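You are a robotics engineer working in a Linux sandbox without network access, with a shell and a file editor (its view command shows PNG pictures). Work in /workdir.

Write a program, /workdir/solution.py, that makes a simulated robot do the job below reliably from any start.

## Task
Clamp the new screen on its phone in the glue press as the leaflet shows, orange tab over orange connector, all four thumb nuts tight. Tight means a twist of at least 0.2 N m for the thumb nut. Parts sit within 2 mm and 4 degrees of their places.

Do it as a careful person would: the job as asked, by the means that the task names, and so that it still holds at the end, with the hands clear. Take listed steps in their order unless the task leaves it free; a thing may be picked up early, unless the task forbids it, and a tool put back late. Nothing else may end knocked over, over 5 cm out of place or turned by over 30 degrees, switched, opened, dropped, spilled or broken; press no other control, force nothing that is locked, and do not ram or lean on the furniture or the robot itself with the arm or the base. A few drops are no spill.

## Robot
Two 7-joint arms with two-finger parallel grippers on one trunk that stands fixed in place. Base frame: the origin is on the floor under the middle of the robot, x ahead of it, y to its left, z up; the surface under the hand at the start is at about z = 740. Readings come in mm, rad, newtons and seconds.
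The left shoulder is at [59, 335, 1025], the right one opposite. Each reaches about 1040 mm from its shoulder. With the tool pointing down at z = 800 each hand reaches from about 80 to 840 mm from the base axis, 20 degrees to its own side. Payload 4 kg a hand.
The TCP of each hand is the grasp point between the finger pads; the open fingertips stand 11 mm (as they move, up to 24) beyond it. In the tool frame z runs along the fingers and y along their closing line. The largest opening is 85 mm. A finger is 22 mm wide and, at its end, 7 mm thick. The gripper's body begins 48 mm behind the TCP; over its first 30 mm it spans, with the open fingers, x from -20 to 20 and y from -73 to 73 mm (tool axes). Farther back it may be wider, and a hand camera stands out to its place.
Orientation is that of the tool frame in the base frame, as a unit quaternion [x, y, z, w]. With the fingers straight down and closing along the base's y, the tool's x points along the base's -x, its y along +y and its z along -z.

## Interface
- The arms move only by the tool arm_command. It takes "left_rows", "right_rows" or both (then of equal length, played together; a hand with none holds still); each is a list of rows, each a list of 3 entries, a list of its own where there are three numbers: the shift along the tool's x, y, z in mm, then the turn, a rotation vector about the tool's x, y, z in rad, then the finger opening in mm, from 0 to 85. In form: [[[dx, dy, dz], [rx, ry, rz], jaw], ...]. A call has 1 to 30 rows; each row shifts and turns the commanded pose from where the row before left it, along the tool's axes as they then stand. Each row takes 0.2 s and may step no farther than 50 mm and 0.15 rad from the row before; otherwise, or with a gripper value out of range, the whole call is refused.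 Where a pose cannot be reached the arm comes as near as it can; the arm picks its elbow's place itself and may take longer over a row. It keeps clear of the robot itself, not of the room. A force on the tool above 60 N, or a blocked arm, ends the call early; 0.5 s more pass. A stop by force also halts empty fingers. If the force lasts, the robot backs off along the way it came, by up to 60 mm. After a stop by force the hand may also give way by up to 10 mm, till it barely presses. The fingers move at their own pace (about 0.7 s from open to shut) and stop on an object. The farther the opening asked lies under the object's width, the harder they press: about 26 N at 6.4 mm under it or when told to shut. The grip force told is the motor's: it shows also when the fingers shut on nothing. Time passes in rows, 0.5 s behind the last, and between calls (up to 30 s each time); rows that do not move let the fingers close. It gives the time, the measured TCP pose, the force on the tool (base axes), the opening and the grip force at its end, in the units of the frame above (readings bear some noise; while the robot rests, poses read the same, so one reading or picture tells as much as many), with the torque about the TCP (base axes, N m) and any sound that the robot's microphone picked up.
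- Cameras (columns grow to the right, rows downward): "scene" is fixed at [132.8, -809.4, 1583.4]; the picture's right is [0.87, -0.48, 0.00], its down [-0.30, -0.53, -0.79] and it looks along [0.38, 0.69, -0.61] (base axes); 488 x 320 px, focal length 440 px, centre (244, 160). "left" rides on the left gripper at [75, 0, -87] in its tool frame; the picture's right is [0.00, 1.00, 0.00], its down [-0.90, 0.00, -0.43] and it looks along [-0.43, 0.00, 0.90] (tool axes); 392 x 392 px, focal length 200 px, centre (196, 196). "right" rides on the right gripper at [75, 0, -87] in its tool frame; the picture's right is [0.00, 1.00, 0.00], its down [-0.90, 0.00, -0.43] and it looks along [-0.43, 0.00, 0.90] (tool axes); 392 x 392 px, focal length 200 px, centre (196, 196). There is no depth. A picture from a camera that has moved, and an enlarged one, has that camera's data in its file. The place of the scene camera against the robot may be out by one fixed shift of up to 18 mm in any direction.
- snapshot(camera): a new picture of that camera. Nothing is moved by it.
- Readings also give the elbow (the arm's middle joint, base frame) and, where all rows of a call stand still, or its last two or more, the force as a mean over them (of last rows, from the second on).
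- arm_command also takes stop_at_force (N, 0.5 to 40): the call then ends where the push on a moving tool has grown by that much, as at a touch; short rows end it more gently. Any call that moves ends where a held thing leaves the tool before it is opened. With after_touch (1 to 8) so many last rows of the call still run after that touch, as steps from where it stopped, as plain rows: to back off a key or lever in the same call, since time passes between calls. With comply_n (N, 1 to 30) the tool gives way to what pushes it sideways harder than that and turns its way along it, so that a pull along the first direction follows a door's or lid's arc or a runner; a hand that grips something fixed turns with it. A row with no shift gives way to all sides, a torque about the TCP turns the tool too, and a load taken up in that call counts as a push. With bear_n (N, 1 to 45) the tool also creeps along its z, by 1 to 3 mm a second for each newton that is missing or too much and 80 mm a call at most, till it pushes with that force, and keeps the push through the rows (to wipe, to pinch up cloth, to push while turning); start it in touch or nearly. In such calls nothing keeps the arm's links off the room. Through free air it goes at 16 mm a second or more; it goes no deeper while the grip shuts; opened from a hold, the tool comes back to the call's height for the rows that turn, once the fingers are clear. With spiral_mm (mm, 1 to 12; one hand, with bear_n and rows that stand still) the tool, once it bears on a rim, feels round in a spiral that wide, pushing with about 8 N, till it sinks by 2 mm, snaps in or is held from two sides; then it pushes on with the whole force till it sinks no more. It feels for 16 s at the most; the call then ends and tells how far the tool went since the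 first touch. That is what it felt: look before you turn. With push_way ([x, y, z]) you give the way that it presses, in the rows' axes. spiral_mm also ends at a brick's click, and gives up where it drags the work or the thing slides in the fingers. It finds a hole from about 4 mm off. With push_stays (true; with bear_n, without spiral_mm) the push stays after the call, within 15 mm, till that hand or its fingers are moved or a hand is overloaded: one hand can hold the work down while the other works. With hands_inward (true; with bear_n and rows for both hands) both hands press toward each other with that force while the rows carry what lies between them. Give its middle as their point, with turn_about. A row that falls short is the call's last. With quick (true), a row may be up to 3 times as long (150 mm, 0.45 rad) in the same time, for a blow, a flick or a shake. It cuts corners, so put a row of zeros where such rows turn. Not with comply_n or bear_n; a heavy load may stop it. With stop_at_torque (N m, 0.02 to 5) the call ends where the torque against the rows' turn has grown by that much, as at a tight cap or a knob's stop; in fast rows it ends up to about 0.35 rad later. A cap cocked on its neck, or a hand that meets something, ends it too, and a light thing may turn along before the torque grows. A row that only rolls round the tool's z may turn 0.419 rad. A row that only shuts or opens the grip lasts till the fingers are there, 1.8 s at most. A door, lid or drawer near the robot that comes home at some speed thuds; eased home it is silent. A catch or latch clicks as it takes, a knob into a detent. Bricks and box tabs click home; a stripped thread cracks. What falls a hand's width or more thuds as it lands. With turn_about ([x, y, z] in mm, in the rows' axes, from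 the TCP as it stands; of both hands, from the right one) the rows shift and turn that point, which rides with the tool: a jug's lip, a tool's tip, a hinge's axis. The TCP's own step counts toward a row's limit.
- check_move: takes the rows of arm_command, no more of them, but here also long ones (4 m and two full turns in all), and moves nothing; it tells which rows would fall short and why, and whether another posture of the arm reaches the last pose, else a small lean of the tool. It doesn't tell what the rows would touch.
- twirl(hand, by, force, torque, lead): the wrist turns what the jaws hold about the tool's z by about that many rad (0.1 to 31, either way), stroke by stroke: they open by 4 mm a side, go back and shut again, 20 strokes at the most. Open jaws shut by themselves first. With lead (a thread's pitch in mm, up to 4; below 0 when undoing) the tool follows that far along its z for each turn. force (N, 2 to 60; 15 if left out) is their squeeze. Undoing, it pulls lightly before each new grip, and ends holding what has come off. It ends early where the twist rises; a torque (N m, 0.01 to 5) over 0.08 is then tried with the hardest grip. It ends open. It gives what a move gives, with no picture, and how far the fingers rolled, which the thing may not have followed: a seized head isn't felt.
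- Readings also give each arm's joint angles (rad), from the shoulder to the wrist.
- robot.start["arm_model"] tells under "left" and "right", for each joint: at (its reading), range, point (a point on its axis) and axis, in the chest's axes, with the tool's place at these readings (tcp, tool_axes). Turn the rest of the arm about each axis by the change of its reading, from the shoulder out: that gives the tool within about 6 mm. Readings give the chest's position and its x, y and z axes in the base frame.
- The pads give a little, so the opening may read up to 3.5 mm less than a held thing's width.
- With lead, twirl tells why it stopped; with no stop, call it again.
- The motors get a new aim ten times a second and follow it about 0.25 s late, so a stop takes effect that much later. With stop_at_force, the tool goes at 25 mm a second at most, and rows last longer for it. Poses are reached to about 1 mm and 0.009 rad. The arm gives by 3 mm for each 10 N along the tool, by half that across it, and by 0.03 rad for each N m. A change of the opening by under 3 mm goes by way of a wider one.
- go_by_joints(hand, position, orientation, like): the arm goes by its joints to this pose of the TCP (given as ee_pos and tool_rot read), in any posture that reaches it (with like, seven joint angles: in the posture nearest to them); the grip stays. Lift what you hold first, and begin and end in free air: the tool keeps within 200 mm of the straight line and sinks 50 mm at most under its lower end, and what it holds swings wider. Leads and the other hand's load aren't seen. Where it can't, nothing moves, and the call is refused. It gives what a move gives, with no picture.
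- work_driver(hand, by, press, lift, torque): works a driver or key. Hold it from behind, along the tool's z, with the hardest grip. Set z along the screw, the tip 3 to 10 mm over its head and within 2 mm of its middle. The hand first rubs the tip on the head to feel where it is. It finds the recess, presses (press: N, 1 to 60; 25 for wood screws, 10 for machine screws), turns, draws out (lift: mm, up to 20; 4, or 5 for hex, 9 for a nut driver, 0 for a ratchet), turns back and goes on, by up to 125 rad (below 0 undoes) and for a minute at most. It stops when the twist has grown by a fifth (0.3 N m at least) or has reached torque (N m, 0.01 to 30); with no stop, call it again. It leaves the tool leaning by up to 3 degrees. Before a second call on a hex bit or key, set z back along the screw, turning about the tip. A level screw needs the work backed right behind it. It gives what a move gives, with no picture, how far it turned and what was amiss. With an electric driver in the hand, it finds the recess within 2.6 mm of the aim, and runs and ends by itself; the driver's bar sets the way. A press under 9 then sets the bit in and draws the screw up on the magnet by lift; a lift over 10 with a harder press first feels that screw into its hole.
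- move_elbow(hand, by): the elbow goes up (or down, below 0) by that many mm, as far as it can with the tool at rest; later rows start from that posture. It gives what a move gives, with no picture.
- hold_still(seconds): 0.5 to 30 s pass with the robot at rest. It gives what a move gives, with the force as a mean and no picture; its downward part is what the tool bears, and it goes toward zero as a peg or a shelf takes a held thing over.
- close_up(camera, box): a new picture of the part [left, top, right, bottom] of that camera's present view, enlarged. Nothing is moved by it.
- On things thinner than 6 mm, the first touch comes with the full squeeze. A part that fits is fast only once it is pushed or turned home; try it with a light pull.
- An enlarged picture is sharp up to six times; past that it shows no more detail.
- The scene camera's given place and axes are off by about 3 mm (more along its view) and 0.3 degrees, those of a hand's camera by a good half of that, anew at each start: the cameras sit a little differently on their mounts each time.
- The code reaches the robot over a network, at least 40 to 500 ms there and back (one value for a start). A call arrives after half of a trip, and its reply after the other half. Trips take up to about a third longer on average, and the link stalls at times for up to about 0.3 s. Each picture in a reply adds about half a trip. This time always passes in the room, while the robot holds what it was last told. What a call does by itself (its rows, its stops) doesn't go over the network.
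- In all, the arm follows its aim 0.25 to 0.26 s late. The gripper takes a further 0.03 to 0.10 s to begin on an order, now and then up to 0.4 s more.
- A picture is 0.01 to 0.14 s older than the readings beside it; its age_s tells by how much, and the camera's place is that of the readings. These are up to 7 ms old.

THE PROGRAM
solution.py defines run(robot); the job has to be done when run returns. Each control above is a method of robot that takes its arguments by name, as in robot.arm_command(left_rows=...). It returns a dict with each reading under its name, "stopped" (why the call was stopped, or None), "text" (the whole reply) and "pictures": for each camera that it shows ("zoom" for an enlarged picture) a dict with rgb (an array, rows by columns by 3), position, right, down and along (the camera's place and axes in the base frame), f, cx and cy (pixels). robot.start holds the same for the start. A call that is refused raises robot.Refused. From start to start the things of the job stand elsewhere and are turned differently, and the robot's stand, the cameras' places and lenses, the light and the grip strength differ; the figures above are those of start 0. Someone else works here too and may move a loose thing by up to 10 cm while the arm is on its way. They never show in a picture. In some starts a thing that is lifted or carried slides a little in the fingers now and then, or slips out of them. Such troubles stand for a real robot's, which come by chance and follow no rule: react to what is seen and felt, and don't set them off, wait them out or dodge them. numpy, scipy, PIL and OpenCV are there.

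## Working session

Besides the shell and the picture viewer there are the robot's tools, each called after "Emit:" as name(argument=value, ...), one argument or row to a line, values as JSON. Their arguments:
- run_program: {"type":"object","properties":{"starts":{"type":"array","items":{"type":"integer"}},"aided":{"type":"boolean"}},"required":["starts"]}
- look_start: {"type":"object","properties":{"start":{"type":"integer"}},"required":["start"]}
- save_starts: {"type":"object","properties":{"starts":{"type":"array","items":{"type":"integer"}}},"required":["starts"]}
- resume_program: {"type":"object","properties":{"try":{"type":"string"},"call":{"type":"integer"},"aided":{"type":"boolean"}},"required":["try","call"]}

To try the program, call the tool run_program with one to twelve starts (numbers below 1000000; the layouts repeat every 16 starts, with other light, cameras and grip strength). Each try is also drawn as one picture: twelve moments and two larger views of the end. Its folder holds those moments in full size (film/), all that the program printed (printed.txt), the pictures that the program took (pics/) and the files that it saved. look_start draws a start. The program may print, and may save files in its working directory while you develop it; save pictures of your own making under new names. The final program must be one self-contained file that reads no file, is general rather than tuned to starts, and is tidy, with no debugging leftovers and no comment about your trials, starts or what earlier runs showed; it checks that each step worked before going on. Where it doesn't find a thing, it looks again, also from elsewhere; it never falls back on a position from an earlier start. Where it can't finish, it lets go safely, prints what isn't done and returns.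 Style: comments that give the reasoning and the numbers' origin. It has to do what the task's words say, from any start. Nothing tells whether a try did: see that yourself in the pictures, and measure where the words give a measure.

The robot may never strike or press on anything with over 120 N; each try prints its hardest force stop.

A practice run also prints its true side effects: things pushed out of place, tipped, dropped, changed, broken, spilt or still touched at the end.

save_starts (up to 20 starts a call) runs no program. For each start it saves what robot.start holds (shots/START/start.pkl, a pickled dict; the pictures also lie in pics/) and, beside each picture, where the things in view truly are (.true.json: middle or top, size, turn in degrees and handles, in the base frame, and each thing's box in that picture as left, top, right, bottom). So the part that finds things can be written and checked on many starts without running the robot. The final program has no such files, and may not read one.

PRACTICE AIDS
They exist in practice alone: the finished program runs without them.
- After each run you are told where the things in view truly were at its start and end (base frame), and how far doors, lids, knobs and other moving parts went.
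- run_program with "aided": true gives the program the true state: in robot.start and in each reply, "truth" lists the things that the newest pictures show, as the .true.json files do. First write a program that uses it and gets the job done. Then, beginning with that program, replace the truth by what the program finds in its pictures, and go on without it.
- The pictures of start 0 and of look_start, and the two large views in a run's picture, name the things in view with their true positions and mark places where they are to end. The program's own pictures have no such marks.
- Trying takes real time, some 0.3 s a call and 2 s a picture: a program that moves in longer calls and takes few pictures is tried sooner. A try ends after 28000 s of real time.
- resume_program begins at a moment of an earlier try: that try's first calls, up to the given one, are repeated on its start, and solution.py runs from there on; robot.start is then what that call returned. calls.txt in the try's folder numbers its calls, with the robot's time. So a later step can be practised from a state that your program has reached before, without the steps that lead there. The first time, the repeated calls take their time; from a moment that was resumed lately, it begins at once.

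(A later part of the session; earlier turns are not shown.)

```bash
cd /workdir; cat dev/p4_plan.py
```

```text
# ------------------------------------------------------------------------------------------------
# What is known of the bench
# ------------------------------------------------------------------------------------------------

# Doubts about a pose, along and about the part's own axes.
ANY_POSE = (8, 8, 5, 0.1, 0.1, 0.1)
AT_REST = (8, 8, 0.02, 1e-4, 1e-4, 0.1)
PLACED = (2, 2, 0.7, 0.01, 0.01, 0.03)
SEEN, WELL_SEEN = 0.55, 0.7  # a part counts as seen where this share of its edges fits


class Bench:
    def __init__(self):
        self.table = 740.0  # roughly; a touch on the press tells it exactly
        self.press = self.board = None
        self.loose, self.placed = [], []
        self.room = self.bare = None  # maps: distance from tall things, and from all but bare bench

    @property
    def parts(self):
        return [part for part in (self.press, self.board) if part] + self.loose + self.placed

    @property
    def top(self):
        """The height of the highest thing that a hand has to pass over."""
        return max(part.top for part in self.parts)

    def on_press(self, height, stud=(0, 0)):
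        return self.press.pose @ level_pose(*stud, height)

    def place(self, part):
        self.loose.remove(part)
        self.placed.append(part)

    def layer(self, kind):
        return next((part for part in self.placed if part.kind is kind), None)

    def loose_parts(self, kind):
        parts = [part for part in self.loose if part.kind is kind]
        if not parts:
            raise Trouble(f'no {kind.name} is found')
        return parts

    def missing(self):
        """The kinds of which fewer parts are known than the job needs."""
        known = [part.true_kind for part in self.loose + self.placed]
        return [kind for kind, count in NEEDED.items() if known.count(kind) < count]

    def surface_under(self, kind, points):
        """The heights at which a kind of part is borne at these places."""
        heights = np.full(len(points), self.table)
        for below in (self.board, self.press, *self.placed):
            if below and not below.kind.round:
                # What is not yet in the phone lies on its rim.
                rise = MOULD_FLOOR if below.kind is MOULD else below.kind.size[2]
                over = below.beside(points)[0] < 0
                if below is self.board and kind in (PHONE, SCREEN) and over.all():
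                    rise = PEDESTAL_HEIGHT
                heights[over] = below.pose[2, 3] + rise
        return heights

    def resting(self, kind, flat):
        """How a part lies at this place: as low as all under it allows. So the mould may lie
        aslant, with one end on the parts board. The outermost 2 mm are too doubtful to count."""
        x, y = (0, 0) if kind.round else np.array(kind.size[:2]) / 2 - 2
        spots = filled(block((-x, x), (-y, y), (0, 0)), 4)
        heights = self.surface_under(kind, carry(flat, spots)) - flat[2, 3]
        if np.ptp(heights) == 0:
            return raised(flat, heights[0])
        along, across, z = linprog(UP, -(spots + UP), -heights, bounds=(None, None)).x
        return nudged(flat, (0, 0, z, across, -along, 0))

    def locate(self, kind, views, guess, reach, margin=0.08):
        """Fits a part's pose, and returns it with the share of edges that fit. The part is taken
        to rest on what is known, which is more exact, unless a free pose fits better by the
        margin."""
        if kind is ON_ITS_SIDE:  # so small an outline hardly shows its turn to the search
            turned = [level_pose(*guess[:3, 3], yaw) for yaw in np.arange(6) * np.pi / 6]
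            return best_of(fit(kind, views, self.resting(kind, pose), (*AT_REST[:5], 0.4), reach)
                           for pose in turned)
        # A round part's turn is free, so the grips tried can be parallel to the press's sides.
        flat = level_pose(*guess[:3, 3], yaw_of(self.press.pose if kind.round else guess))
        rest, rest_share = fit(kind, views, self.resting(kind, flat), AT_REST, reach)
        # The phone's rim confuses the screen's edges too much to tell its height.
        on_phone = kind is SCREEN and self.placed and apart(rest, self.press.pose) < 6
        if rest_share > 1 - margin or on_phone:
            return rest, rest_share
        free, free_share = fit(kind, views, flat if kind.round else guess, ANY_POSE, reach)
        better = free_share > rest_share + margin and not self.sunk(kind, free)
        return (free, free_share) if better else (rest, rest_share)

    def sunk(self, kind, pose):
        return Part(kind, pose).corners()[:, 2].min() < self.table - 3

    def find_press(self, views):
        for _, guess in search(PRESS, views, self.table + BASE_HEIGHT)[:3]:
            pose, share = fit(PRESS, views, guess, AT_REST, 5)
            if share > 0.1:
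                # The leaflet shows the orange ends at the right, which is towards -y.
                self.press = Part(PRESS, pose @ level_pose(yaw=np.pi * (pose[1, 0] > 0)))
                return

    def find_loose(self, views):
        """Looks for each part that isn't known, large ones first: the orange tab would pass for a
        buffer and the plate's knob for a nut, but they lie inside the outlines found before."""
        for score, guess in search(BOARD, views, self.table)[:1]:
            if score > 0.6:
                self.board = Part(BOARD, fit(BOARD, views, guess, AT_REST)[0])
        # Seen aslant, what stands high on the press would pass for a part that lies behind it.
        knobs = [Part(NUT, raised(part.pose, KNOB_TOP - NUT.size[2]))
                 for part in self.placed if part.kind is PLATE]
        for part, view in product(knobs + [part for part in self.placed if part.kind.round], views):
            view.hide(part.corners())
        for kind in dict.fromkeys(self.missing()):
            if kind.round and self.room is None:
                self.draw_maps(views)
            if kind.round and knobs:
                self.find_on_studs(kind, views)
            self.find(kind, views)
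        if self.room is None:
            self.draw_maps(views)

    def find_on_studs(self, kind, views):
        """Looks for buffers or nuts that have been left somewhere along a stud."""
        level = BUFFER_LEVEL if kind is BUFFER else NUT_LEVEL
        for stud in STUDS:
            seat = Part(kind, self.on_press(level, stud))
            if kind in self.missing() and not self.taken(kind, seat.pose):
                pose, share = best_of(
                    fit(kind, self.best_views(views, seat), self.on_press(height, stud),
                        (0.5, 0.5, 3, 0.01, 0.01, 0), 3)
                    for height in np.arange(level, STUD_HEIGHT + 3, 3))
                if share > SEEN:
                    self.loose.append(Part(kind, pose))
                    for view in views:
                        view.hide(self.loose[-1].corners())

    def find(self, kind, views):
        """Searches the bench, the rests on the parts board and the top of the press, where a part
        may have fallen. What fits in all views counts first; the height of the rest is in doubt."""
        heights = [self.table, self.table + PEDESTAL_HEIGHT][::-1 if kind in (PHONE, SCREEN) else 1]
        heights += list(self.surface_under(kind, self.press.pose[None, :3, 3]))
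        doubtful = []
        for shape, height in product([kind] + [ON_ITS_SIDE] * (kind is BUFFER), heights):
            for _, guess in search(shape, views, height) if kind in self.missing() else []:
                if kind in self.missing() and not self.taken(kind, guess):
                    best = self.best_views(views, Part(shape, guess))
                    pose, share = self.locate(shape, best, guess, 6, margin=0.4)
                    # A sliver of almost anything fits, so what is out of view counts as a miss.
                    corners = Part(shape, pose).corners()
                    share *= np.any([view.shows(view.project(corners)) for view in best], 0).mean()
                    # A small part may lie on another loose one, but it doesn't float or sink in.
                    rise = pose[2, 3] - self.surface_under(kind, pose[None, :3, 3])[0]
                    if kind.round and not -5 < rise < 15:
                        continue
                    if share > 0.8 and shape is kind:
                        self.add(Part(shape, pose))
                    elif share > 0.45 and not self.amid_tall_things(kind, pose):
                        doubtful.append((share, Part(shape, pose)))
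        for _, part in sorted(doubtful, key=lambda candidate: -candidate[0]):
            self.add(part)

    def find_on_press(self, kind, views):
        """Searches close views of the press for a large part that has fallen there. It may lean
        on a stud or on the stack, but a pose at rest counts unless another fits clearly better."""
        known = [part for part in self.loose + self.placed if part.kind is kind]
        if any(part in self.placed or not self.by_press(part.pose) for part in known):
            return
        fits = [self.locate(kind, views, part.pose, 6) for part in known]
        fits = [(pose, share + 0.08) for pose, share in fits]
        for view in views:
            places = search(kind, [view], self.on_press(STUD_HEIGHT / 2)[2, 3])
            for guess in [guess for _, guess in places if self.by_press(guess)][:2]:
                fits.append(fit(kind, views, search_aslant(kind, views, guess), ANY_POSE, 5))
        fits = [(pose, share) for pose, share in fits if share > 0.45 and not self.sunk(kind, pose)]
        if fits:
            self.loose = [part for part in self.loose if part not in known]
            self.loose.append(Part(kind, best_of(fits)[0]))

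    def by_press(self, pose):
        """Whether a large part whose middle lies here may reach over the press."""
        return self.press.beside(pose[:3, 3])[0] < 50

    def add(self, part):
        if part.true_kind in self.missing() and not self.taken(part.true_kind, part.pose):
            self.loose.append(part)

    @staticmethod
    def best_views(views, part):
        """The three views that show most of a part, from nearest."""
        def merit(view):
            shown = view.shows(view.project(part.corners())).mean()
            return shown - apart(view.pose, part.pose) / 1000

        return sorted(views, key=merit)[-3:]

    def amid_tall_things(self, kind, pose):
        """The map shows tall things too wide, so a small part may lie a little way in."""
        return self.room is not None and look_up(self.room, pose[:3, 3]) < -10 * kind.round

    def taken(self, kind, pose):
        """Whether what seems a part at this pose is rather a piece of something known."""
        if kind.round and self.amid_tall_things(kind, pose):
            return True
        for other in self.loose + self.placed:
            if other.true_kind is kind or (other.kind is PLATE and kind is NUT):
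                if apart(other.pose, pose) < 0.7 * kind.size[1]:
                    return True
            elif other.kind in (PHONE, SCREEN) and other.beside(pose[:3, 3])[0] < 3:
                if other in self.loose or (kind.round and other is self.placed[-1]):
                    return True
        return False

    def draw_maps(self, views):
        """All that is neither blue bench, dark floor nor a known part is taken to be tall: the
        wall, the leaflet on its stand, the rack, and whatever no view shows."""
        def distance_from(area):
            return cv2.distanceTransform(1 - area.astype(np.uint8), cv2.DIST_L2, 3)

        rgb, points = top_view(views, self.table), map_points(self.table)
        lit = rgb.max(-1) > 0.25
        blue = likeness('blue', rgb) > 0.5
        strange = lit & ~blue | (rgb.max(-1) == 0)
        for part in self.parts:
            strange &= part.beside(points)[0] > 12
        tall = cv2.morphologyEx(strange.astype(np.uint8), cv2.MORPH_CLOSE, np.ones((5, 5)))
        tall |= small_patches(1 - tall, 8000)  # the blue and black things printed in the leaflet
        tall = cv2.morphologyEx(tall, cv2.MORPH_OPEN, np.ones((33, 33)))  # wider than a nut
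        self.room = distance_from(tall) - distance_from(1 - tall)
        self.bare = distance_from(cv2.medianBlur((~(lit & blue)).astype(np.uint8), 5))

    def free_spot(self, kind):
        """A clear place in front of the robot, where both hands reach straight down."""
        x, y = np.array(kind.size[:2]) / 2
        turn = level_pose(z=self.table, yaw=yaw_of(self.press.pose))
        spots = np.array(list(product(range(380, 670, 10), range(-230, 240, 10), [0])))
        covered = spots[:, None] + carry(turn, filled(block((-x, x), (-y, y), (0, 0)), 15))
        gaps = [part.beside(covered)[0] for part in self.parts] + [look_up(self.bare, covered)]
        gaps = np.minimum(np.min(gaps, (0, 2)), 45)  # so much leaves room for the fingers
        best = np.argmax(gaps - 0.02 * np.linalg.norm(spots - (540, 0, 0), axis=1))
        return shifted(turn, spots[best])

    def around(self, part, pose):
        """What a hand must keep off when it holds the part at this pose. The stack that the part
        lies flat on is no such thing: its layers are made to be gripped where they lie."""
        gaps = {other: other.beside(pose[:3, 3])[0] for other in self.parts if other is not part}
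        return [other for other, gap in gaps.items()
                if gap < 100 and not (gap < 0 and other in self.placed and tilt_of(pose) < 0.05)]

    def crowding(self, points, obstacles):
        """The cost of having the hand's points where they are; infinite if they touch a thing."""
        gaps = np.array([part.clearance(points) for part in obstacles]
                        + [4 * (points[:, 2].min() - self.table + 2)])
        if gaps.min() < 1:
            return np.inf
        tall = look_up(self.room, points).min()
        return 0.08 * (np.maximum(6 - gaps, 0) ** 2).sum() + 0.05 * max(25 - tall, 0)


# ------------------------------------------------------------------------------------------------
# Choosing hand and grip. Costs only rank the choices; 1 is about as bad as a lean of 8 degrees.
# ------------------------------------------------------------------------------------------------

FINGER_ROOM = 10.0  # the fingers come and go with 5 mm to spare on each side
WORKING_LEAN, MOST_LEAN = np.radians([20, 30])  # at the press, and to fetch a part from far out
FIRST_SWING = 0.7   # a nut is set on with room to turn it by twice this angle


@lru_cache(maxsize=None)
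def holds(kind, most_lean):
    """The ways to grip a kind of part, as (cost, the tool's pose in the part's frame). The tool
    may lean about the line along which its fingers close, so that the pads stay upright."""
    by_middle = kind.round or kind is PLATE  # a round thing is gripped, from any side
    headings = np.arange(0, 2 * np.pi, np.pi / 12) if by_middle else (0, np.pi)
    leans = np.arange(0 if by_middle else -most_lean, most_lean + 0.01, np.radians(5))
    shifts = (0, -4, 4) if by_middle else (0, -10, 10, -20, 20)
    ways = []
    for heading, lean, shift, lift in product(headings, leans, shifts, (0, 1.2)[:2 - kind.round]):
        # The height sets the fingertips' lower corner at kind.tips.
        height = tip_reach(kind.grip) * np.cos(lean) + FINGER_HALF_WIDTH * abs(np.sin(lean))
        # A leaning pad meets the part nearer to that corner; half of this is made up for.
        slant = (height - 5) * np.tan(lean) / 2
        if by_middle and abs(shift - slant) > 7:
            continue
        hold = tool_pose((shift + slant, 0, kind.tips + lift + height), 0, (0, lean, 0))
        cost = 7 * abs(lean) + abs(shift) * (0.12 if by_middle else 0.03) + lift
        ways.append((cost, level_pose(yaw=heading) @ hold))
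    return ways


def awkwardness(arm, tool, slack=0):
    """The cost of a pose for an arm; infinite where the arm doesn't get there."""
    over_the_middle = -arm.side * tool[1, 3]
    short = arm.stretch(raised(tool, 15)) - (REACH - 3)  # each mm tips the tool by 0.2 degrees
    if short > slack or over_the_middle > 220 or not LEAST_ROLL <= arm.roll_at(tool) <= MOST_ROLL:
        return np.inf
    past_bounds = arm.past_bounds(tool)
    if past_bounds > 0:
        return np.inf
    inward = -tool[:2, 2] @ (tool[:2, 3] - arm.shoulder[:2]) / apart(tool, pose_of(arm.shoulder))
    # An inward lean swings the elbow out.
    return (0.002 * over_the_middle + 10 * max(inward, 0) + 0.4 * max(short, 0)
            + 0.04 * max(past_bounds + 25, 0))


def rolled(arm, pose, hold, roll):
    """A round part's pose, turned about the vertical so that the tool on it has this roll."""
    turn = rotation((roll - arm.roll_at(pose @ hold)) * UP)
    return pose_of(pose[:3, 3], turn @ pose[:3, :3])


@dataclass
class Plan:
    cost: float
    arm: Arm
    part: Part
    hold: np.ndarray  # the tool's pose in the part's frame
    goal: np.ndarray  # the part's pose at the end


def best_plan(bench, arms, part, goal, start=None, obstacles=()):
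    """The easiest way to bring a part to a goal with one grip, or None."""
    kind, options = part.kind, []
    start = part.pose if start is None else start
    onto_press = goal[2, 3] > bench.table + 1
    swing = FIRST_SWING if kind is NUT and onto_press else 0
    for arm, (cost, hold) in product(arms, holds(kind, WORKING_LEAN if onto_press else MOST_LEAN)):
        pick = start @ hold
        cost += awkwardness(arm, pick, slack=12)
        if cost == np.inf:
            continue
        if kind.round:  # with the camera on the far side, a lean is outward
            can_swing = arm.stretch(rolled(arm, goal, hold, np.pi - swing) @ hold) <= REACH
            ends = [rolled(arm, goal, hold, np.pi + swing)] if can_swing else []
        else:
            ends = [goal @ level_pose(yaw=yaw) for yaw in np.arange(0, 6, kind.period)]
        for end in ends:
            rolls = arm.roll, arm.roll_at(pick), arm.roll_at(end @ hold)
            # The orange end is best seen from the camera's side, the tool's +x.
            seen_badly = kind in (PHONE, SCREEN) and hold[0, 0] < 0
            total = cost + awkwardness(arm, end @ hold) + 0.1 * abs(np.diff(rolls)).sum()
            options.append(Plan(total + seen_badly, arm, part, hold, end))

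    # Clearance takes long to work out, so only for plans that can still win.
    points = hand_points(kind.grip + FINGER_ROOM, kind.grip)
    at_start, at_goal = [bench.around(part, pose) + list(obstacles) for pose in (start, goal)]
    if kind is SCREEN:  # where it lies on the phone, the fingertips have to stay over the rim
        at_start += [layer for layer in bench.placed if layer.kind is PHONE]
    best = None
    for plan in sorted(options, key=lambda plan: plan.cost):
        if plan.cost >= (best.cost if best else np.inf):
            break
        plan.cost += bench.crowding(carry(start @ plan.hold, points), at_start)
        if plan.cost < (best.cost if best else np.inf):
            plan.cost += bench.crowding(carry(plan.goal @ plan.hold, points), at_goal)
        if plan.cost < (best.cost if best else np.inf):
            best = plan
    return best


def fingertip_at(arm, point, heading):
    """The tool's pose with its shut fingertips at a point, leaning as far as the reach asks."""
    tool = tool_pose(point + tip_reach(0) * UP, heading)
    for _ in range(2):
        tool = arm.within_reach(tool)
        tips = carry(tool, [(a * FINGER_HALF_WIDTH, b * FINGER_THICKNESS, tip_reach(0))
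                            for a, b in QUADRANTS])
        tool = shifted(tool, point - (*tips[:, :2].mean(0), tips[:, 2].min()))
    return tool


def best_pull(bench, arm, part):
    """For a flat part that lies too far out to be gripped: how to draw it nearer with the shut
    fingertips behind one of its sides. Returns the arm, the tool's first pose and the way, or
    None."""
    half = np.divide(part.kind.size, 2)
    outline = filled(block((-half[0], half[0]), (-half[1], half[1]), (1.5, 1.5)), 4)
    others = [other for other in bench.parts if other is not part]
    spot, home = bench.free_spot(part.kind), pose_of(arm.shoulder)
    choices = []
    for side_middle in np.multiply([(1, 0, 0), (-1, 0, 0), (0, 1, 0), (0, -1, 0)], half):
        behind = carry(part.pose, side_middle)
        out = (behind - part.pose[:3, 3]) * (1, 1, 0) / np.linalg.norm(side_middle)
        headings = yaw_of(part.pose) + np.arange(4) * np.pi / 2
        heading = min(headings, key=lambda h: abs(wrapped(h - arm.bearing(behind) - np.pi)))
        # The fingertips are 11 mm to their side, and come down with 6 mm to spare.
        first = fingertip_at(arm, behind + 17 * out + 2 * UP, heading)
        for way in range(0, 100, 6):
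            moved = shifted(part.pose, -way * out)
            gain = apart(part.pose, home) - apart(moved, home)
            hand = carry(shifted(first, -way * out), hand_points(0, 0))
            room = min(other.clearance(carry(moved, outline)) for other in others)
            if gain < 0 or room < 2 or bench.crowding(hand, others) > 9:
                break
            if gain > 5:  # best is a place where it can be gripped, else the nearest
                plan = best_plan(bench, [arm], part, spot, start=moved)
                cost = plan.cost + way / 100 if plan else 100 - gain / 10
                choices.append((cost, arm, first, -(way + 6) * out))
    return min(choices, key=lambda choice: choice[0])[1:] if choices else None


def best_tip(bench, arms, buffer):
    """For a buffer on its side: how to push it over with the shut fingertips or, where there is no
    room for that, to roll it on. They are held 13 mm high, so that they meet its upper edge and
    are clear of it once it lies flat. Returns the same as best_pull."""
    others = bench.around(buffer, buffer.pose)
    choices = []
    for angle in yaw_of(bench.press.pose) + np.arange(16) * np.pi / 8:
        stroke = level_pose(*buffer.pose[:3, 3], angle)
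        along, across, _ = stroke[:3, 0] @ buffer.pose[:3, :3]
        if abs(along) > 0.55:  # it lands half its height and half its width farther on
            way, cost = 32 * stroke[:3, 0], 3 * (1 - abs(along))
            after = Part(BUFFER, buffer.pose @ level_pose(14 * np.sign(along), 0, 1.5))
        else:
            after = Part(ON_ITS_SIDE, buffer.pose @ level_pose(0, 45 * np.sign(across), 1.5))
            way = 55 * stroke[:3, 0]
            cost = 20 + 3 * abs(along) - apart(after.pose, bench.press.pose) / 20
        room = min([8] + [other.clearance(after.corners(-2)) for other in others])
        for arm, aside, quarter in product(arms, (0, -5, 5, -9, 9), range(4)) if room > 0 else ():
            first = fingertip_at(arm, carry(stroke, (-24, aside, 13)), angle + quarter * np.pi / 2)
            first = raised(first, -13 * np.linalg.norm(lean_of(first)))  # their mean height counts
            total = cost - room / 2 + abs(aside) / 6 + awkwardness(arm, first, slack=30)
            total += 0.1 * abs(arm.roll_at(first) - np.pi)
            hand = carry(first, hand_points(0, 0))
            for share in (0, 0.5, 1) if total < np.inf else ():
                total += bench.crowding(hand + share * way, others)
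            if total < np.inf:
                choices.append((total, arm, first, way))
    return min(choices, key=lambda choice: choice[0])[1:] if choices else None
```

```bash
cd /workdir; sed -n 1,330p dev/p5_job.py
```

```text
# ------------------------------------------------------------------------------------------------
# The job
# ------------------------------------------------------------------------------------------------

FIRM, LIGHT = 9.0, 3.5  # the opening asked lies this far under a part's width: 26 N and about 10 N
# Torques in N m. The task asks for 0.2; a mean of three readings is good to about 0.03. The fingers
# slip over a nut's corners at 0.35 to 0.55, depending on their strength.
SNUG, ENOUGH, TIGHT = 0.12, 0.25, 0.29
# Where to try next, along and across the press, when a part doesn't go in.
RETRIES = [(0, 0), (0, 0), *np.multiply(QUADRANTS, 0.35), (0.7, 0), (-0.7, 0), (0, 0.7), (0, -0.7)]


def leeway(kind):
    """By how much a part that is down may seem too high; pictures misjudge a height by about 1 mm.
    With one end on its guides, the mould or the phone lies only 2 mm higher, so they get less."""
    return 1.5 if kind in (MOULD, PHONE) else 2.5


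def in_place(kind, pose, goal):
    """Stricter than the task's 2 mm and 4 degrees, as pictures err by some tenths of a mm."""
    off = change_between(goal, pose)
    return (np.hypot(*off[:2]) < 1.7 and abs(off[2]) < leeway(kind)
            and np.linalg.norm(off[3:]) < 0.03)


class Job:
    def __init__(self, robot):
        self.robot = robot
        self.arms = self.left, self.right = Arm(robot, 'left'), Arm(robot, 'right')
        self.bench = Bench()
        self.active = None  # the arm that is out over the bench
        self.carrying = None  # the plan for the part in its fingers
        self.surveys = 0
        self.left.wall = self.left.shoulder[1] + 60  # it is at least beyond the shoulder's bulk
        self.note_wall([View(self.left.lens, self.left.camera, self.left.width)])

    # ---- Getting about -------------------------------------------------------------------------

    def park(self, arm):
        """Up and in, before the arm's own shoulder: clear of the other arm's ground."""
        spot = (390, 370, 1000) if arm is self.left else (350, -480, 1000)
        if apart(arm.pose, pose_of(spot)) > 30:
            roll = np.clip(arm.roll, 1.0, 5.3)
            self.travel(arm, tool_pose(spot, arm.bearing(spot) + roll))

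    def use(self, arm):
        if self.active is not arm:
            self.park(self.right if arm is self.left else self.left)
            self.active = arm

    def travel(self, arm, goal, hang=60.0):
        """Goes to a pose, or straight above it, at a height where all that hangs so far under the
        TCP clears the things on the bench."""
        height = (self.bench.top if self.bench.press else 900) + hang
        if not self.carrying:
            arm.unmirror()
        if arm.pose[2, 3] < height - 3:
            arm.rise(height - arm.pose[2, 3])
        arm.move(raised(goal, max(height - goal[2, 3], 0)))
        if abs(arm.swivel()) > 0.7:  # an elbow that hangs far out would soon be low over the bench
            arm.raise_elbow()

    # ---- Looking the bench over ----------------------------------------------------------------

    def survey(self):
        """Pictures of the whole bench from 390 mm above it. Each new survey is made from other
        places, so that what was hidden or lay in a glare shows."""
        forward, aside = [(0, 0), (45, -60), (-70, 40)][self.surveys % 3]
        self.surveys += 1
        stations = [(self.left, 335), (self.left, 40), (self.right, -255)]
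        views = []
        for arm, y in stations[::-1] if self.active is self.right else stations:
            self.use(arm)
            arm.jaw = 60.0
            self.travel(arm, tool_pose((590 + forward, y + aside, 1040), 1.5 * np.pi))
            # The upper half of the picture is free of fingers and looks nearly straight down.
            views += [arm.close_up((left, 0, left + 220, 220)) for left in (0, 172)]
        self.note_wall(views)
        return views

    def note_wall(self, views):
        self.left.wall = max(self.left.wall, wall_in(views, self.bench.table))

    def press_views(self, arm, margin):
        """Close-ups of the press and a margin round it, from three sides and at three heights."""
        self.use(arm)
        press, views = self.bench.press, []
        stands = [(1.2, 125, -25), (3.1, 110, 0), (5.0, 140, 25)]
        for roll, height, aside in stands[::-1] if arm.roll > np.pi else stands:
            spot = press.pose[:3, 3] + (height + margin / 2) * UP
            tool = arm.within_reach(tool_pose(spot, arm.bearing(spot) + roll))
            self.travel(arm, nudged(tool, (-45, aside, 0, 0, 0, 0)))
            views.append(arm.look(press.corners(margin)))
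        return views

    def touch(self, arm, spot, heading):
        """The height of the surface at a spot, felt with shut fingers that start above it."""
        tool = fingertip_at(arm, spot, heading)
        if arm.feel(raised(tool, 5)):
            arm.rise(4)
        if not arm.touch_down(20):
            raise Trouble('the press is not where it was seen')
        return arm.lowest()

    def touch_press(self, arm):
        """The height of the press's base: a picture alone can't tell it from a shift of the
        camera along its view."""
        spot = self.bench.press.pose[:3, 3]
        heading = arm.bearing(spot) + arm.roll
        arm.jaw = 0.0
        self.travel(arm, fingertip_at(arm, spot, heading))
        return self.touch(arm, spot, heading)

    def calibrate(self):
        """Finds from the rivets of the press its exact place, and how the cameras sit."""
        press = self.bench.press
        views = self.press_views(self.right, 5) + self.press_views(self.left, 5)
        height = self.touch_press(self.left)
        self.bench.table = height - BASE_HEIGHT
        guess = raised(press.pose, height - press.pose[2, 3])
        sightings = []
        for view in views:
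            seen_at, _ = fit(PRESS, [view], guess, (3, 3, 3, 0.005, 0.005, 0.02), 5)
            sightings.append(sight(RIVET_EDGES, view, seen_at, 1.0))

        def misses(changes):
            for arm, change in zip(self.arms, changes[3:].reshape(2, 6)):
                arm.camera.mount = nudged(NOMINAL_MOUNT, change)
            press.pose = guess @ level_pose(changes[0], changes[1], 0, changes[2])
            return np.concatenate([sighting.misses(press.pose) for sighting in sightings])

        # The cameras are said to be off by some 2 mm and 0.2 degrees.
        spread = np.r_[5, 5, 0.03, np.tile([1.5, 1.5, 1.5, 0.004, 0.004, 0.004], 2)]
        left_over = misses(robust_solve(misses, spread, 0.25, np.zeros(15)))
        if (abs(left_over) < 0.5).sum() < 0.4 * len(views) * len(RIVET_EDGES.points):
            raise Trouble('the rivets of the press are not seen well')

    def get_bearings(self):
        views = self.survey()
        self.bench.find_press(views)
        if not self.bench.press:
            raise Trouble('the press is not found')
        self.calibrate()
        self.bench.find_loose(views)

    def look_again(self):
        """Finds all loose parts anew, and looks closely at the press while its stack is open."""
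        bench = self.bench
        bench.loose = []
        bench.find_loose(self.survey())
        if not bench.layer(PLATE):
            views = self.press_views(self.nearest_arm(bench.press.pose), 50)
            pad = bench.layer(PAD)
            if pad:  # nothing holds it yet, so what has fallen on it may have shifted it
                pose, share = fit(PAD, views, pad.pose, PLACED, 3)
                if share < SEEN or not in_place(PAD, pose, self.on_layer(SCREEN, PAD_LEVEL)):
                    bench.placed.remove(pad)
            for kind in (MOULD, PHONE, SCREEN, PAD, PLATE):
                bench.find_on_press(kind, views)

    # ---- Picking up ----------------------------------------------------------------------------

    def make_sure_of(self, arm, part):
        """Finds a part anew from close above, before the hand goes down. Returns the view."""
        view = arm.look(part.corners(15))
        part.pose, share = self.bench.locate(part.kind, [view], part.pose, 8)
        if share < SEEN:
            raise Trouble(f'the {part.kind.name} is no longer where it was')
        return view

    def pick(self, plan, goal):
        """Grips the plan's part after two looks at it. Returns the plan as it was carried out, or
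        None if the first look shows that this hand can't bring it to the goal."""
        arm, part, bench = plan.arm, plan.part, self.bench
        kind = part.kind
        self.use(arm)
        arm.jaw = kind.grip + FINGER_ROOM
        self.travel(arm, part.pose @ plan.hold)
        views = [self.make_sure_of(arm, part)]
        plan = best_plan(bench, [arm], part, goal)
        if plan is None:
            return None
        if np.linalg.norm(change_between(arm.pose, part.pose @ plan.hold)[3:]) > 0.05:
            self.travel(arm, part.pose @ plan.hold)

        if arm.feel(part.pose @ level_pose(z=kind.size[2] + 4) @ plan.hold):
            raise Trouble(f'something is in the way to the {kind.name}')
        views.append(arm.look(part.corners(6)))
        before = part.pose
        part.pose, share = bench.locate(kind, views, before, 2.5)
        if fit(kind, views[-1:], part.pose, (0.3, 0.3, 0.3, 0.003, 0.003, 0.003), 1.5)[1] < SEEN:
            raise Trouble(f'the {kind.name} has been moved')
        grip = part.pose @ plan.hold
        if kind is SCREEN and tilt_of(part.pose) > 0.05:  # there is room for a deeper, safer grip
            grip = raised(grip, -2)
        if arm.feel(grip, step=3, force=4):
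            if arm.pose[2, 3] > grip[2, 3] + 2.5:
                raise Trouble(f'a finger has met something beside the {kind.name}')
            grip = raised(grip, arm.pose[2, 3] - grip[2, 3] + 1)
        arm.settle(grip, [(0, 0, 0)], 0.5 if kind is SCREEN else 0.8)
        if kind is SCREEN:  # fingers that shut at full pace ride up over so thin an edge
            arm.set_jaw(kind.grip + 2)
            arm.set_jaw(kind.grip - LIGHT)
        arm.set_jaw(kind.grip - FIRM)
        self.check_grip(arm, kind)
        plan.hold = inverse(part.pose) @ arm.pose
        self.carrying = plan
        return plan

    @staticmethod
    def check_grip(arm, kind):
        if not arm.grips(kind):
            raise Trouble(f'the {kind.name} is not in the fingers')

    # ---- Putting in place ----------------------------------------------------------------------

    def measure_hold(self, plan):
        """Looks how the part sits in the fingers."""
        arm, kind = plan.arm, plan.part.kind
        self.check_grip(arm, kind)
        view = arm.look(Part(kind, arm.pose @ inverse(plan.hold)).corners(5))
        guess = view.tool @ inverse(plan.hold)
        # The pads fix it across them; it can slide along them and tip about the closing line.
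        spread = ((2, 2, 1.5, 0.02, 0.02, 0.03) if kind.round or kind is PLATE else
                  (3, 0.7, 1.5, 0.005, 0.05, 0.01))
        pose, share = fit(kind, [view], guess, spread, 4)
        if share < SEEN:
            raise Trouble(f'the {kind.name} has slipped in the fingers')
        plan.hold = inverse(pose) @ view.tool

    def height_over_goal(self, plan):
        return (plan.arm.pose @ inverse(plan.hold))[2, 3] - plan.goal[2, 3]

    def line_up(self, plan, height, offset=(0, 0), tolerance=0.5):
        """Brings the held part to a height over its goal."""
        arm, kind = plan.arm, plan.part.kind
        tool = raised(plan.goal @ level_pose(*offset), height) @ plan.hold
        if arm.feel(tool):
            self.check_grip(arm, kind)
        ends = [(0, 0, 0)] if kind.round else [(-50, 0, 0), (50, 0, 0)]
        arm.settle(tool, carry(inverse(plan.hold), ends), tolerance)

    def go_round_studs(self, plan):
        """Carries a layer to an end of the press, from where its way runs between the studs: what
        falls on a stud may come to stand on edge or be flung over."""
        arm, start = plan.arm, plan.part.pose[:3, 3]
        if self.bench.press.beside(start)[0] < 0:
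            return
        clear = STUDS[0][0] + plan.part.kind.size[0] / 2 + 8
        along, across, _ = carry(inverse(plan.goal), start)
        if abs(along) > clear:
            spots = [(np.sign(along) * clear, 0)]
        else:  # round the corner on the arm's own side
            end = clear * arm.side * np.sign(plan.goal[1, 0])
            spots = [(end, across), (end, 0)]
        for spot in spots:
            tool = plan.goal @ level_pose(*spot) @ plan.hold
            if (awkwardness(arm, tool, slack=12) < np.inf
                    and look_up(self.bench.room, carry(tool, HAND_CORNERS)).min() > 0):
                self.travel(arm, tool, hang=plan.hold[2, 3] + 14)

    def bring_over(self, plan, entry):
        """Carries the part to just over the height at which it meets its guides. It is measured
        in the fingers after the way there, and again after the way down."""
        arm, kind = plan.arm, plan.part.kind
        on_studs = kind in (PLATE, BUFFER, NUT) and apart(plan.part.pose, plan.goal) < 2
        if not on_studs:
            self.travel(arm, plan.goal @ plan.hold, hang=plan.hold[2, 3] + 14)
            self.measure_hold(plan)
            if arm.feel(raised(plan.goal, entry + 3) @ plan.hold):
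                self.check_grip(arm, kind)
                raise Trouble(f'the {kind.name} has met something on its way down')
        self.measure_hold(plan)

    def lower(self, plan, entry):
        """Lowers the part until it rests at its goal. Where it catches, as on a guide, it is lifted
        just clear and lined up anew."""
        arm, kind = plan.arm, plan.part.kind
        for offset in RETRIES:
            self.line_up(plan, min(entry + 1.2, self.height_over_goal(plan)), offset)
            if not arm.touch_down(3.7):
                # It is in its guides now, where it may rub a little.
                arm.feel(raised(arm.aim, -self.height_over_goal(plan) - 3), step=1.5, force=6)
            self.check_grip(arm, kind)
            # A buffer has about 0.3 mm of play at the step where its stud's thread begins.
            if kind is BUFFER and entry and not self.is_down(plan):
                arm.bear_down([np.zeros(6)] * 2, spiral_mm=2)
            if self.is_down(plan):
                return
            arm.feel(raised(arm.aim, 2))
            self.measure_hold(plan)
        raise Trouble(f'the {kind.name} does not go into its place')

    def is_down(self, plan):
        """A part that has slid up between the fingers is as low as it gets when they touch."""
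        return (self.height_over_goal(plan) < leeway(plan.part.kind)
                or plan.arm.lowest() < plan.goal[2, 3] + 0.7)

    def let_go(self, plan):
        arm, kind = plan.arm, plan.part.kind
        plan.part.pose = arm.pose @ inverse(plan.hold)
        arm.set_jaw(kind.grip + FINGER_ROOM - 2)
        self.carrying = None
        arm.rise(kind.size[2] + 8)

    def lies_right(self, plan):
        """Looks at a part that has been let go."""
        part, kind = plan.part, plan.part.kind
        view = plan.arm.look(Part(kind, plan.goal).corners(6))
        pose, share = fit(kind, [view], plan.goal, PLACED, 3)
        if share < WELL_SEEN:
            raise Trouble(f'the {kind.name} is not seen in its place')
        part.pose = pose
        return in_place(kind, pose, plan.goal)

    def nearest_arm(self, pose):
        return min(self.arms, key=lambda arm: apart(pose, pose_of(arm.shoulder)))

    def push(self, part, stroke):
        """Pushes a part with the shut fingertips, as best_pull or best_tip have planned it. The
        bench is then looked over, as a pushed part may go its own way."""
        if stroke is None:
            raise Trouble(f'the {part.kind.name} cannot be gripped where it lies')
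        arm, first, way = stroke
        self.use(arm)
        arm.jaw = 0.0
        self.travel(arm, first)
        if part.kind is not ON_ITS_SIDE:  # that has had its close look, and the fingers hide it now
            self.make_sure_of(arm, part)
        if arm.feel(first):
```

```bash
cd /workdir; sed -n 331,800p dev/p5_job.py
```

```text
            raise Trouble(f'there is no room behind the {part.kind.name}')
        arm.feel(shifted(first, way), step=3)
        arm.move(shifted(arm.aim, -3 * way / np.linalg.norm(way)))
        self.look_again()

    def tip_over_buffers(self):
        """Looks closely at all that seems a buffer on its side, and pushes it over if it is one."""
        for _ in range(8):
            buffer = next((part for part in self.bench.loose if part.kind is ON_ITS_SIDE), None)
            if buffer is None:
                return
            arm, spot = self.nearest_arm(buffer.pose), buffer.pose[:3, 3]
            self.use(arm)
            arm.jaw = 60.0
            # The camera is turned away from the press, so that it sees under the plate's edge.
            dx, dy, _ = self.bench.press.pose[:3, 3] - spot
            roll = np.clip((np.arctan2(dy, dx) - arm.bearing(spot)) % (2 * np.pi), 1.0, 5.3)
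            self.travel(arm, arm.allowed(tool_pose(spot, arm.bearing(spot) + roll)))
            views = [arm.look(buffer.corners(20))]
            flat, flat_share = self.bench.locate(BUFFER, views, buffer.pose, 8)
            buffer.pose, share = self.bench.locate(ON_ITS_SIDE, views, buffer.pose, 8)
            if share > max(flat_share, SEEN):
                self.push(buffer, best_tip(self.bench, self.arms, buffer))
            else:
                buffer.kind, buffer.pose = BUFFER, flat

    def set_aside(self, part):
        """Moves a part towards a clear place from which either hand can take it."""
        spot = self.bench.free_spot(part.kind)
        plan = best_plan(self.bench, self.arms, part, spot)
        if plan is None:
            flat = not part.kind.round and part.kind is not PLATE
            arm = self.nearest_arm(part.pose)
            return self.push(part, best_pull(self.bench, arm, part) if flat else None)
        plan = self.pick(plan, spot)
        if plan:
            self.bring_over(plan, 0)
            self.lower(plan, 0)
            self.let_go(plan)
            self.lies_right(plan)  # here the look only serves to know its new place

    def take(self, kind, goal):
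        """Grips the loose part of this kind that is easiest to bring to the goal."""
        if kind is BUFFER:
            self.tip_over_buffers()
        for _ in range(6):
            parts = self.bench.loose_parts(kind)
            in_the_way = [part for part in parts if apart(part.pose, goal) < 20]
            parts = in_the_way or parts
            plans = [best_plan(self.bench, self.arms, part, goal) for part in parts]
            if not any(plans):
                self.set_aside(parts[0])
            elif self.pick(min(filter(None, plans), key=lambda plan: plan.cost), goal):
                return self.carrying
        raise Trouble(f'the {kind.name} cannot be brought to its place')

    def put(self, kind, goal, entry):
        """Puts a part at a goal, where it meets its guides at the height entry above it."""
        for _ in range(3):
            plan = self.take(kind, goal)
            if kind in (MOULD, PHONE, PAD):
                self.go_round_studs(plan)
            self.bring_over(plan, entry)
            self.lower(plan, entry)
            self.let_go(plan)
            if self.lies_right(plan):
                return self.bench.place(plan.part)
        raise Trouble(f'the {kind.name} does not lie right')

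    def put_screen(self):
        """The screen has half a millimetre to spare on each side. If it stays on the phone's rim,
        too little of its edge stands out to grip it again, so it is coaxed in."""
        goal = self.on_layer(PHONE, SCREEN_LEVEL)
        screen = self.bench.loose_parts(SCREEN)[0]
        on_phone = self.bench.layer(PHONE).beside(screen.pose[:3, 3])[0] < 0
        if not on_phone or tilt_of(screen.pose) > 0.15 or screen.pose[:3, 0] @ goal[:3, 0] < 0.9:
            screen, goal = self.lay_screen(goal)
        arm = self.nearest_arm(goal)
        self.use(arm)
        for depth in (0.2, 0.5, 0.8, 1.1, 1.1, 1.1):
            self.look_at_screen(arm, screen, goal)
            if screen.astray(goal) < 4 and self.seated(arm, goal):
                screen.pose = goal
                return self.bench.place(screen)
            self.coax_screen(arm, screen, goal, depth)
        raise Trouble('the screen does not drop into the phone')

    def lay_screen(self, goal):
        """Lets the screen go over the phone: the fingertips stop on the rim, so it drops the last
        2 mm. Returns it, and the goal as set right by a new look at the phone."""
        plan = self.take(SCREEN, goal)
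        self.go_round_studs(plan)
        self.look_at_phone(plan)
        plan.goal = self.on_layer(PHONE, SCREEN_LEVEL)
        self.bring_over(plan, 14)  # there its edges are still seen apart from the phone's
        plan.arm.feel(raised(plan.goal, 4) @ plan.hold)
        plan.arm.touch_down(8)
        self.check_grip(plan.arm, SCREEN)
        self.line_up(plan, self.height_over_goal(plan) + 0.4, tolerance=0.22)
        self.let_go(plan)
        return plan.part, plan.goal

    def look_at_phone(self, plan):
        """The phone has some play in the mould, and may have shifted since it was last seen."""
        arm, phone = plan.arm, self.bench.layer(PHONE)
        beside = level_pose(-70 * np.sign(plan.hold[0, 0])) @ plan.hold
        self.travel(arm, plan.goal @ beside, hang=plan.hold[2, 3] + 14)
        view = arm.look(phone.corners())
        view.hide(Part(SCREEN, view.tool @ inverse(plan.hold)).corners(3))
        pose, share = fit(PHONE, [view], phone.pose, AT_REST, 3)
        # This look is from farther off than the first, so it counts only if it differs clearly.
        if share > SEEN and phone.astray(pose) > 0.4:
            phone.pose = pose

    def look_at_screen(self, arm, screen, goal):
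        arm.jaw = SCREEN.grip + FINGER_ROOM - 2
        above = arm.within_reach(tool_pose(goal[:3, 3] + 36 * UP, yaw_of(goal) + np.pi))
        if apart(arm.pose, above) > 30:
            self.travel(arm, above)
        arm.move(above)
        view = arm.look(Part(SCREEN, goal).corners(screen.astray(goal) + 6))
        level = level_pose(*screen.pose[:2, 3], goal[2, 3] + 0.5, yaw_of(screen.pose))
        screen.pose, _ = fit(SCREEN, [view], level, (5, 5, 0.1, 1e-3, 1e-3, 0.06), 8)
        if fit(TAB, [view], screen.pose, (1, 1, 0.1, 1e-3, 1e-3, 0.01), 3)[1] < SEEN:
            raise Trouble('the screen is not seen on the phone')

    def seated(self, arm, goal):
        """Feels at all four corners whether an edge of the screen rides on the phone's rim, which
        is 1.3 mm high. A picture can't tell that."""
        top = raised(goal, SCREEN.size[2])
        arm.set_jaw(0)
        for a, b in QUADRANTS:
            height = self.touch(arm, carry(top, (36 * a, 12 * b, 0)), yaw_of(goal) + np.pi)
            arm.rise(5)
            if height < top[2, 3] - SCREEN.size[2] / 2:  # the connector has passed for the tab
                raise Trouble('the screen is not in the phone')
            if height > top[2, 3] + 0.7:
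                return False
        return True

    def coax_screen(self, arm, screen, goal, depth):
        """Pushes the screen's sides in turn to so far inside their places. The shut fingertips
        are held just higher than a seated screen, so they meet only an edge on the rim."""
        arm.set_jaw(0)
        touching = np.add(np.divide(SCREEN.size[:2], 2), (FINGER_HALF_WIDTH, FINGER_THICKNESS))
        astray = screen.astray(goal)
        along, across, _ = carry(inverse(goal), screen.pose[:3, 3])
        if abs(along) > 8:  # first it is slid lengthwise over the phone
            pushes, depth = [((0, across), (np.sign(along), 0))], -3
            screen.pose = shifted(screen.pose, (3 * np.sign(along) - along) * goal[:3, 0])
        else:  # the long sides are pushed near their middles, as studs stand beside their ends
            pushes = [((x, 0), (0, y)) for y in (1, -1) for x in (20, -20)]
            pushes += [((0, 0), (x, 0)) for x in (1, -1)]
            screen.pose = goal
        for start, outward in pushes:
            spots = [(*(start + outward * (touching + gap)), SCREEN.size[2] + 0.1)
                     for gap in (astray + 2.5, -depth)]
            outside, inside = [fingertip_at(arm, spot, yaw_of(goal) + np.pi)
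                               for spot in carry(goal, spots)]
            if not arm.feel(raised(outside, 7)) and not arm.feel(outside, step=2, force=3):
                arm.settle(outside, [(0, 0, 0)], 0.3)
                arm.feel(inside, step=1.5, force=3)
            arm.rise(7)

    def put_pad(self):
        self.put(PAD, self.on_layer(SCREEN, PAD_LEVEL), 0)

    def put_plate(self):
        """A plate that has fallen on the press is taken off first, to see to the pad under it."""
        plate = self.bench.loose_parts(PLATE)[0]
        if plate.pose[2, 3] > self.bench.press.pose[2, 3]:
            self.set_aside(plate)
            self.look_again()
        if not self.bench.layer(PAD):
            self.put_pad()
        self.put(PLATE, self.bench.on_press(PLATE_LEVEL), STUD_HEIGHT - PLATE_LEVEL)

    def clear_round_press(self, plate):
        """Sets aside the small parts that would be hard to get at once the plate is on."""
        self.tip_over_buffers()
        for part in [part for part in self.bench.loose if part.kind.round]:
            if plate.beside(part.pose[:3, 3])[0] < 45:
                spot = self.bench.free_spot(part.kind)
                now, later = [best_plan(self.bench, self.arms, part, spot, obstacles=more)
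                              for more in ([], [plate])]
                if now and (later is None or later.cost > now.cost + 1):
                    self.set_aside(part)

    # ---- The nuts ------------------------------------------------------------------------------

    def start_nut(self, stud):
        """Sets a nut on a stud and turns it until it has taken the thread. Returns the nut."""
        goal = self.bench.on_press(STUD_HEIGHT, stud)
        plan = self.take(NUT, goal)
        arm = plan.arm
        self.bring_over(plan, 2)
        for offset in RETRIES:
            # The stud's tip centres the nut, so it is lined up while it is still clear of that.
            self.line_up(plan, 3.5, offset)
            arm.touch_down(self.height_over_goal(plan) + 3)
            self.check_grip(arm, NUT)
            turn = arm.turning(goal, min(arm.free_turn(goal), 2.5), 0.1)
            arm.bear_down([np.zeros(6)] * 2 + turn)
            if self.holds_fast(arm):
                break
            arm.rise(5 - self.height_over_goal(plan))
            self.measure_hold(plan)
        else:
            raise Trouble('a thumb nut does not take the thread')
        arm.set_jaw(NUT.grip + FINGER_ROOM)
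        self.carrying = None
        plan.part.pose = raised(goal, min(self.height_over_goal(plan), 0))
        self.bench.place(plan.part)
        return plan.part

    def holds_fast(self, arm):
        """A nut that is on the thread stays down under a light pull."""
        height = arm.pose[2, 3]
        arm.feel(raised(arm.aim, 12), step=1, force=7 + max(arm.force[2], 0))
        self.check_grip(arm, NUT)
        return arm.pose[2, 3] < height + 2.5

    def turning_grip(self, nut):
        """The arm, lean and range of rolls that give the longest strokes about a nut's axis."""
        choices = []
        for arm, lean in product(self.arms, (0, WORKING_LEAN)):
            height = tip_reach(NUT.grip) * np.cos(lean) + FINGER_HALF_WIDTH * np.sin(lean)
            hold = tool_pose((0, 0, height), 0, (0, lean, 0))
            rolls = [roll for roll in np.linspace(LEAST_ROLL + 0.01, MOST_ROLL - 0.01, 53)
                     if awkwardness(arm, rolled(arm, nut.pose, hold, roll) @ hold) < 1]
            if rolls:
                merit = np.ptp(rolls) + 0.05 * (arm is self.active) - 0.1 * lean
                choices.append((merit, arm, hold, max(rolls), np.ptp(rolls)))
        if not choices:
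            raise Trouble('a stud is out of reach')
        return max(choices, key=lambda choice: choice[0])[1:]

    def work_nut(self, nut, stroke, longest, total):
        """Turns a nut in strokes of at most the longest angle, until stroke(arm, sweep) says that
        it is done or the total angle is used up. Tells which."""
        arm, hold, first, sweep = self.turning_grip(nut)
        if sweep > longest:
            first, sweep = first - (sweep - longest) / 2, longest
        self.use(arm)
        arm.jaw = NUT.grip + FINGER_ROOM
        self.travel(arm, rolled(arm, nut.pose, hold, first) @ hold)
        if arm.feel(rolled(arm, nut.pose, hold, first) @ hold):
            raise Trouble('the fingers do not get round a thumb nut')
        lowest = self.bench.on_press(NUT_LEVEL)[2, 3]
        for _ in range(int(total / sweep) + 1):
            if first - arm.roll > 0.1:
                arm.play(arm.turning(nut.pose, arm.roll - first, ROW_ROLL))
            arm.settle(rolled(arm, nut.pose, hold, first) @ hold, [(0, 0, 0)], 0.5)
            done = stroke(arm, sweep)
            sunk = PITCH * (first - arm.roll) / (2 * np.pi)
            nut.pose = raised(nut.pose, max(-sunk, lowest - nut.pose[2, 3]))
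            arm.set_jaw(NUT.grip + FINGER_ROOM)
            if done:
                return True
        return False

    def grip_nut(self, arm, nut, opening):
        arm.set_jaw(opening)
        if not arm.grips(NUT):
            self.bench.placed.remove(nut)
            raise Trouble('a thumb nut is no longer on its stud')

    def run_down(self, nut):
        """Spins a nut down until it is snug, and looks whether it has got to its buffer."""
        def stroke(arm, sweep):
            self.grip_nut(arm, nut, NUT.grip - 6)
            return arm.play(arm.turning(nut.pose, sweep, ROW_ROLL), stop_at_torque=SNUG)

        seat = raised(nut.pose, self.bench.on_press(NUT_LEVEL)[2, 3] - nut.pose[2, 3])
        for _ in range(4):
            # The thread above a buffer is some 7 turns long.
            if not self.work_nut(nut, stroke, 2 * np.pi, total=9 * 2 * np.pi):
                raise Trouble('a thumb nut turns without getting snug')
            self.active.rise(NUT.size[2] + 6)
            view = self.active.look(nut.corners(8))
            pose, share = fit(NUT, [view], nut.pose, (0.3, 0.3, 4, 1e-3, 1e-3, 0), 3)
            if share > SEEN and pose[2, 3] < seat[2, 3] + 2.5:
                nut.pose = seat
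                return
        raise Trouble('a thumb nut does not get down to its buffer')

    def tighten(self, nut):
        """Turns a snug nut on in small steps, reading the torque at rest after each. It grows by
        about 0.04 N m a step."""
        def stroke(arm, sweep):
            self.grip_nut(arm, nut, 0)  # the hardest grip
            readings = []
            for row in arm.turning(nut.pose, sweep, 0.07):
                arm.play([row])
                readings.append(arm.torque[2])
                if len(readings) >= 3:
                    twists.append(np.mean(readings[-3:]))
                    if twists[-1] >= TIGHT and min(readings[-2:]) > ENOUGH:
                        return True
            return False

        twists = [0.0]
        # Weak fingers may slip short of TIGHT; then ENOUGH has to have been read again and again.
        if not self.work_nut(nut, stroke, 1.5, total=4) and sorted(twists)[-6] < ENOUGH:
            self.run_down(nut)
            raise Trouble('a thumb nut is not tight')

    # ---- The whole -----------------------------------------------------------------------------

    def on_layer(self, kind, level):
        """The place for a layer, aimed at the one below it as that was seen to lie."""
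        below, press = self.bench.layer(kind).pose, self.bench.press.pose
        turn = np.pi * (below[:2, 0] @ press[:2, 0] < 0)  # the mould may lie either way round
        return level_pose(*below[:2, 3], press[2, 3] + level, yaw_of(below) + turn)

    def steps(self):
        """The leaflet's steps, as (what is done, how)."""
        on_press = self.bench.on_press
        yield 'look the bench over', self.get_bearings
        yield 'put the mould into the press', lambda: self.put(MOULD, on_press(0), GUIDE_HEIGHT)
        yield 'put the phone into the mould', lambda: self.put(
            PHONE, self.on_layer(MOULD, PHONE_LEVEL), MOULD.size[2] - MOULD_FLOOR)
        yield 'lay the screen on the phone', self.put_screen
        yield 'lay the pad on the screen', self.put_pad
        yield 'make room round the press', lambda: self.clear_round_press(
            Part(PLATE, on_press(PLATE_LEVEL)))
        yield 'put the plate on the studs', self.put_plate
        # The studs farthest from the right arm come first, while there is a choice of parts.
        studs = sorted(STUDS, key=lambda stud: (-stud[1], stud[0]))
        for stud in studs:
            yield 'put the buffers on the studs', lambda stud=stud: self.put(
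                BUFFER, on_press(BUFFER_LEVEL, stud), STUD_HEIGHT - BUFFER_LEVEL)
        for stud in studs:
            yield 'set the nuts on the studs', lambda stud=stud: self.nut_on(stud)
        # Crosswise and in rounds, so that the plate presses evenly. The last round makes sure
        # that no nut has been eased by the tightening of the others.
        for name, action in (('run the nuts down', self.run_down),
                             ('tighten the nuts', self.tighten), ('check the nuts', self.tighten)):
            for stud in STUDS:
                yield name, lambda action=action, stud=stud: action(self.nut_on(stud))

    def nut_on(self, stud):
        """The nut on a stud; if there is none, one is set on first."""
        for part in self.bench.placed:
            if part.kind is NUT and apart(part.pose, self.bench.on_press(0, stud)) < 5:
                return part
        return self.start_nut(stud)

    def free_hand(self):
        """Sets down on the bench what the hand still holds, and opens it."""
        arm, plan, self.carrying = self.active, self.carrying, None
        if plan and arm.width > arm.jaw + 3:
            spot = self.bench.free_spot(plan.part.kind)
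            tool = rolled(arm, spot, plan.hold, np.pi) @ plan.hold
            self.travel(arm, tool)
            arm.feel(raised(tool, -5), step=3, force=4)
        if arm:
            arm.set_jaw(arm.width + FINGER_ROOM - 2)

    def attempt(self, name, step):
        """Does a step, looking the bench over anew after each mishap. Tells whether it is done.
        A ValueError is such a mishap too: a fit or a plan has had nothing to go on."""
        for failures in range(10):
            try:
                if failures:
                    self.free_hand()
                    if self.bench.room is not None and (self.bench.loose or self.bench.missing()):
                        self.look_again()
                step()
                return True
            except (Trouble, ValueError, self.robot.Refused) as trouble:
                print(f'{name}: {trouble}')
        return False

    def withdraw(self):
        self.free_hand()
        for arm in self.arms:
            self.park(arm)


def run(robot):
    job = Job(robot)
    steps = list(job.steps())
    while steps and job.attempt(*steps[0]):
        steps.pop(0)
    try:
        job.withdraw()
    except (Trouble, ValueError, robot.Refused) as trouble:
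        print(f'The hands may not be clear: {trouble}')
    if steps:
        print('Not done: ' + '; '.join(dict.fromkeys(name for name, _ in steps)))
    else:
        print('The screen is clamped on its phone, with all four thumb nuts tight.')
```

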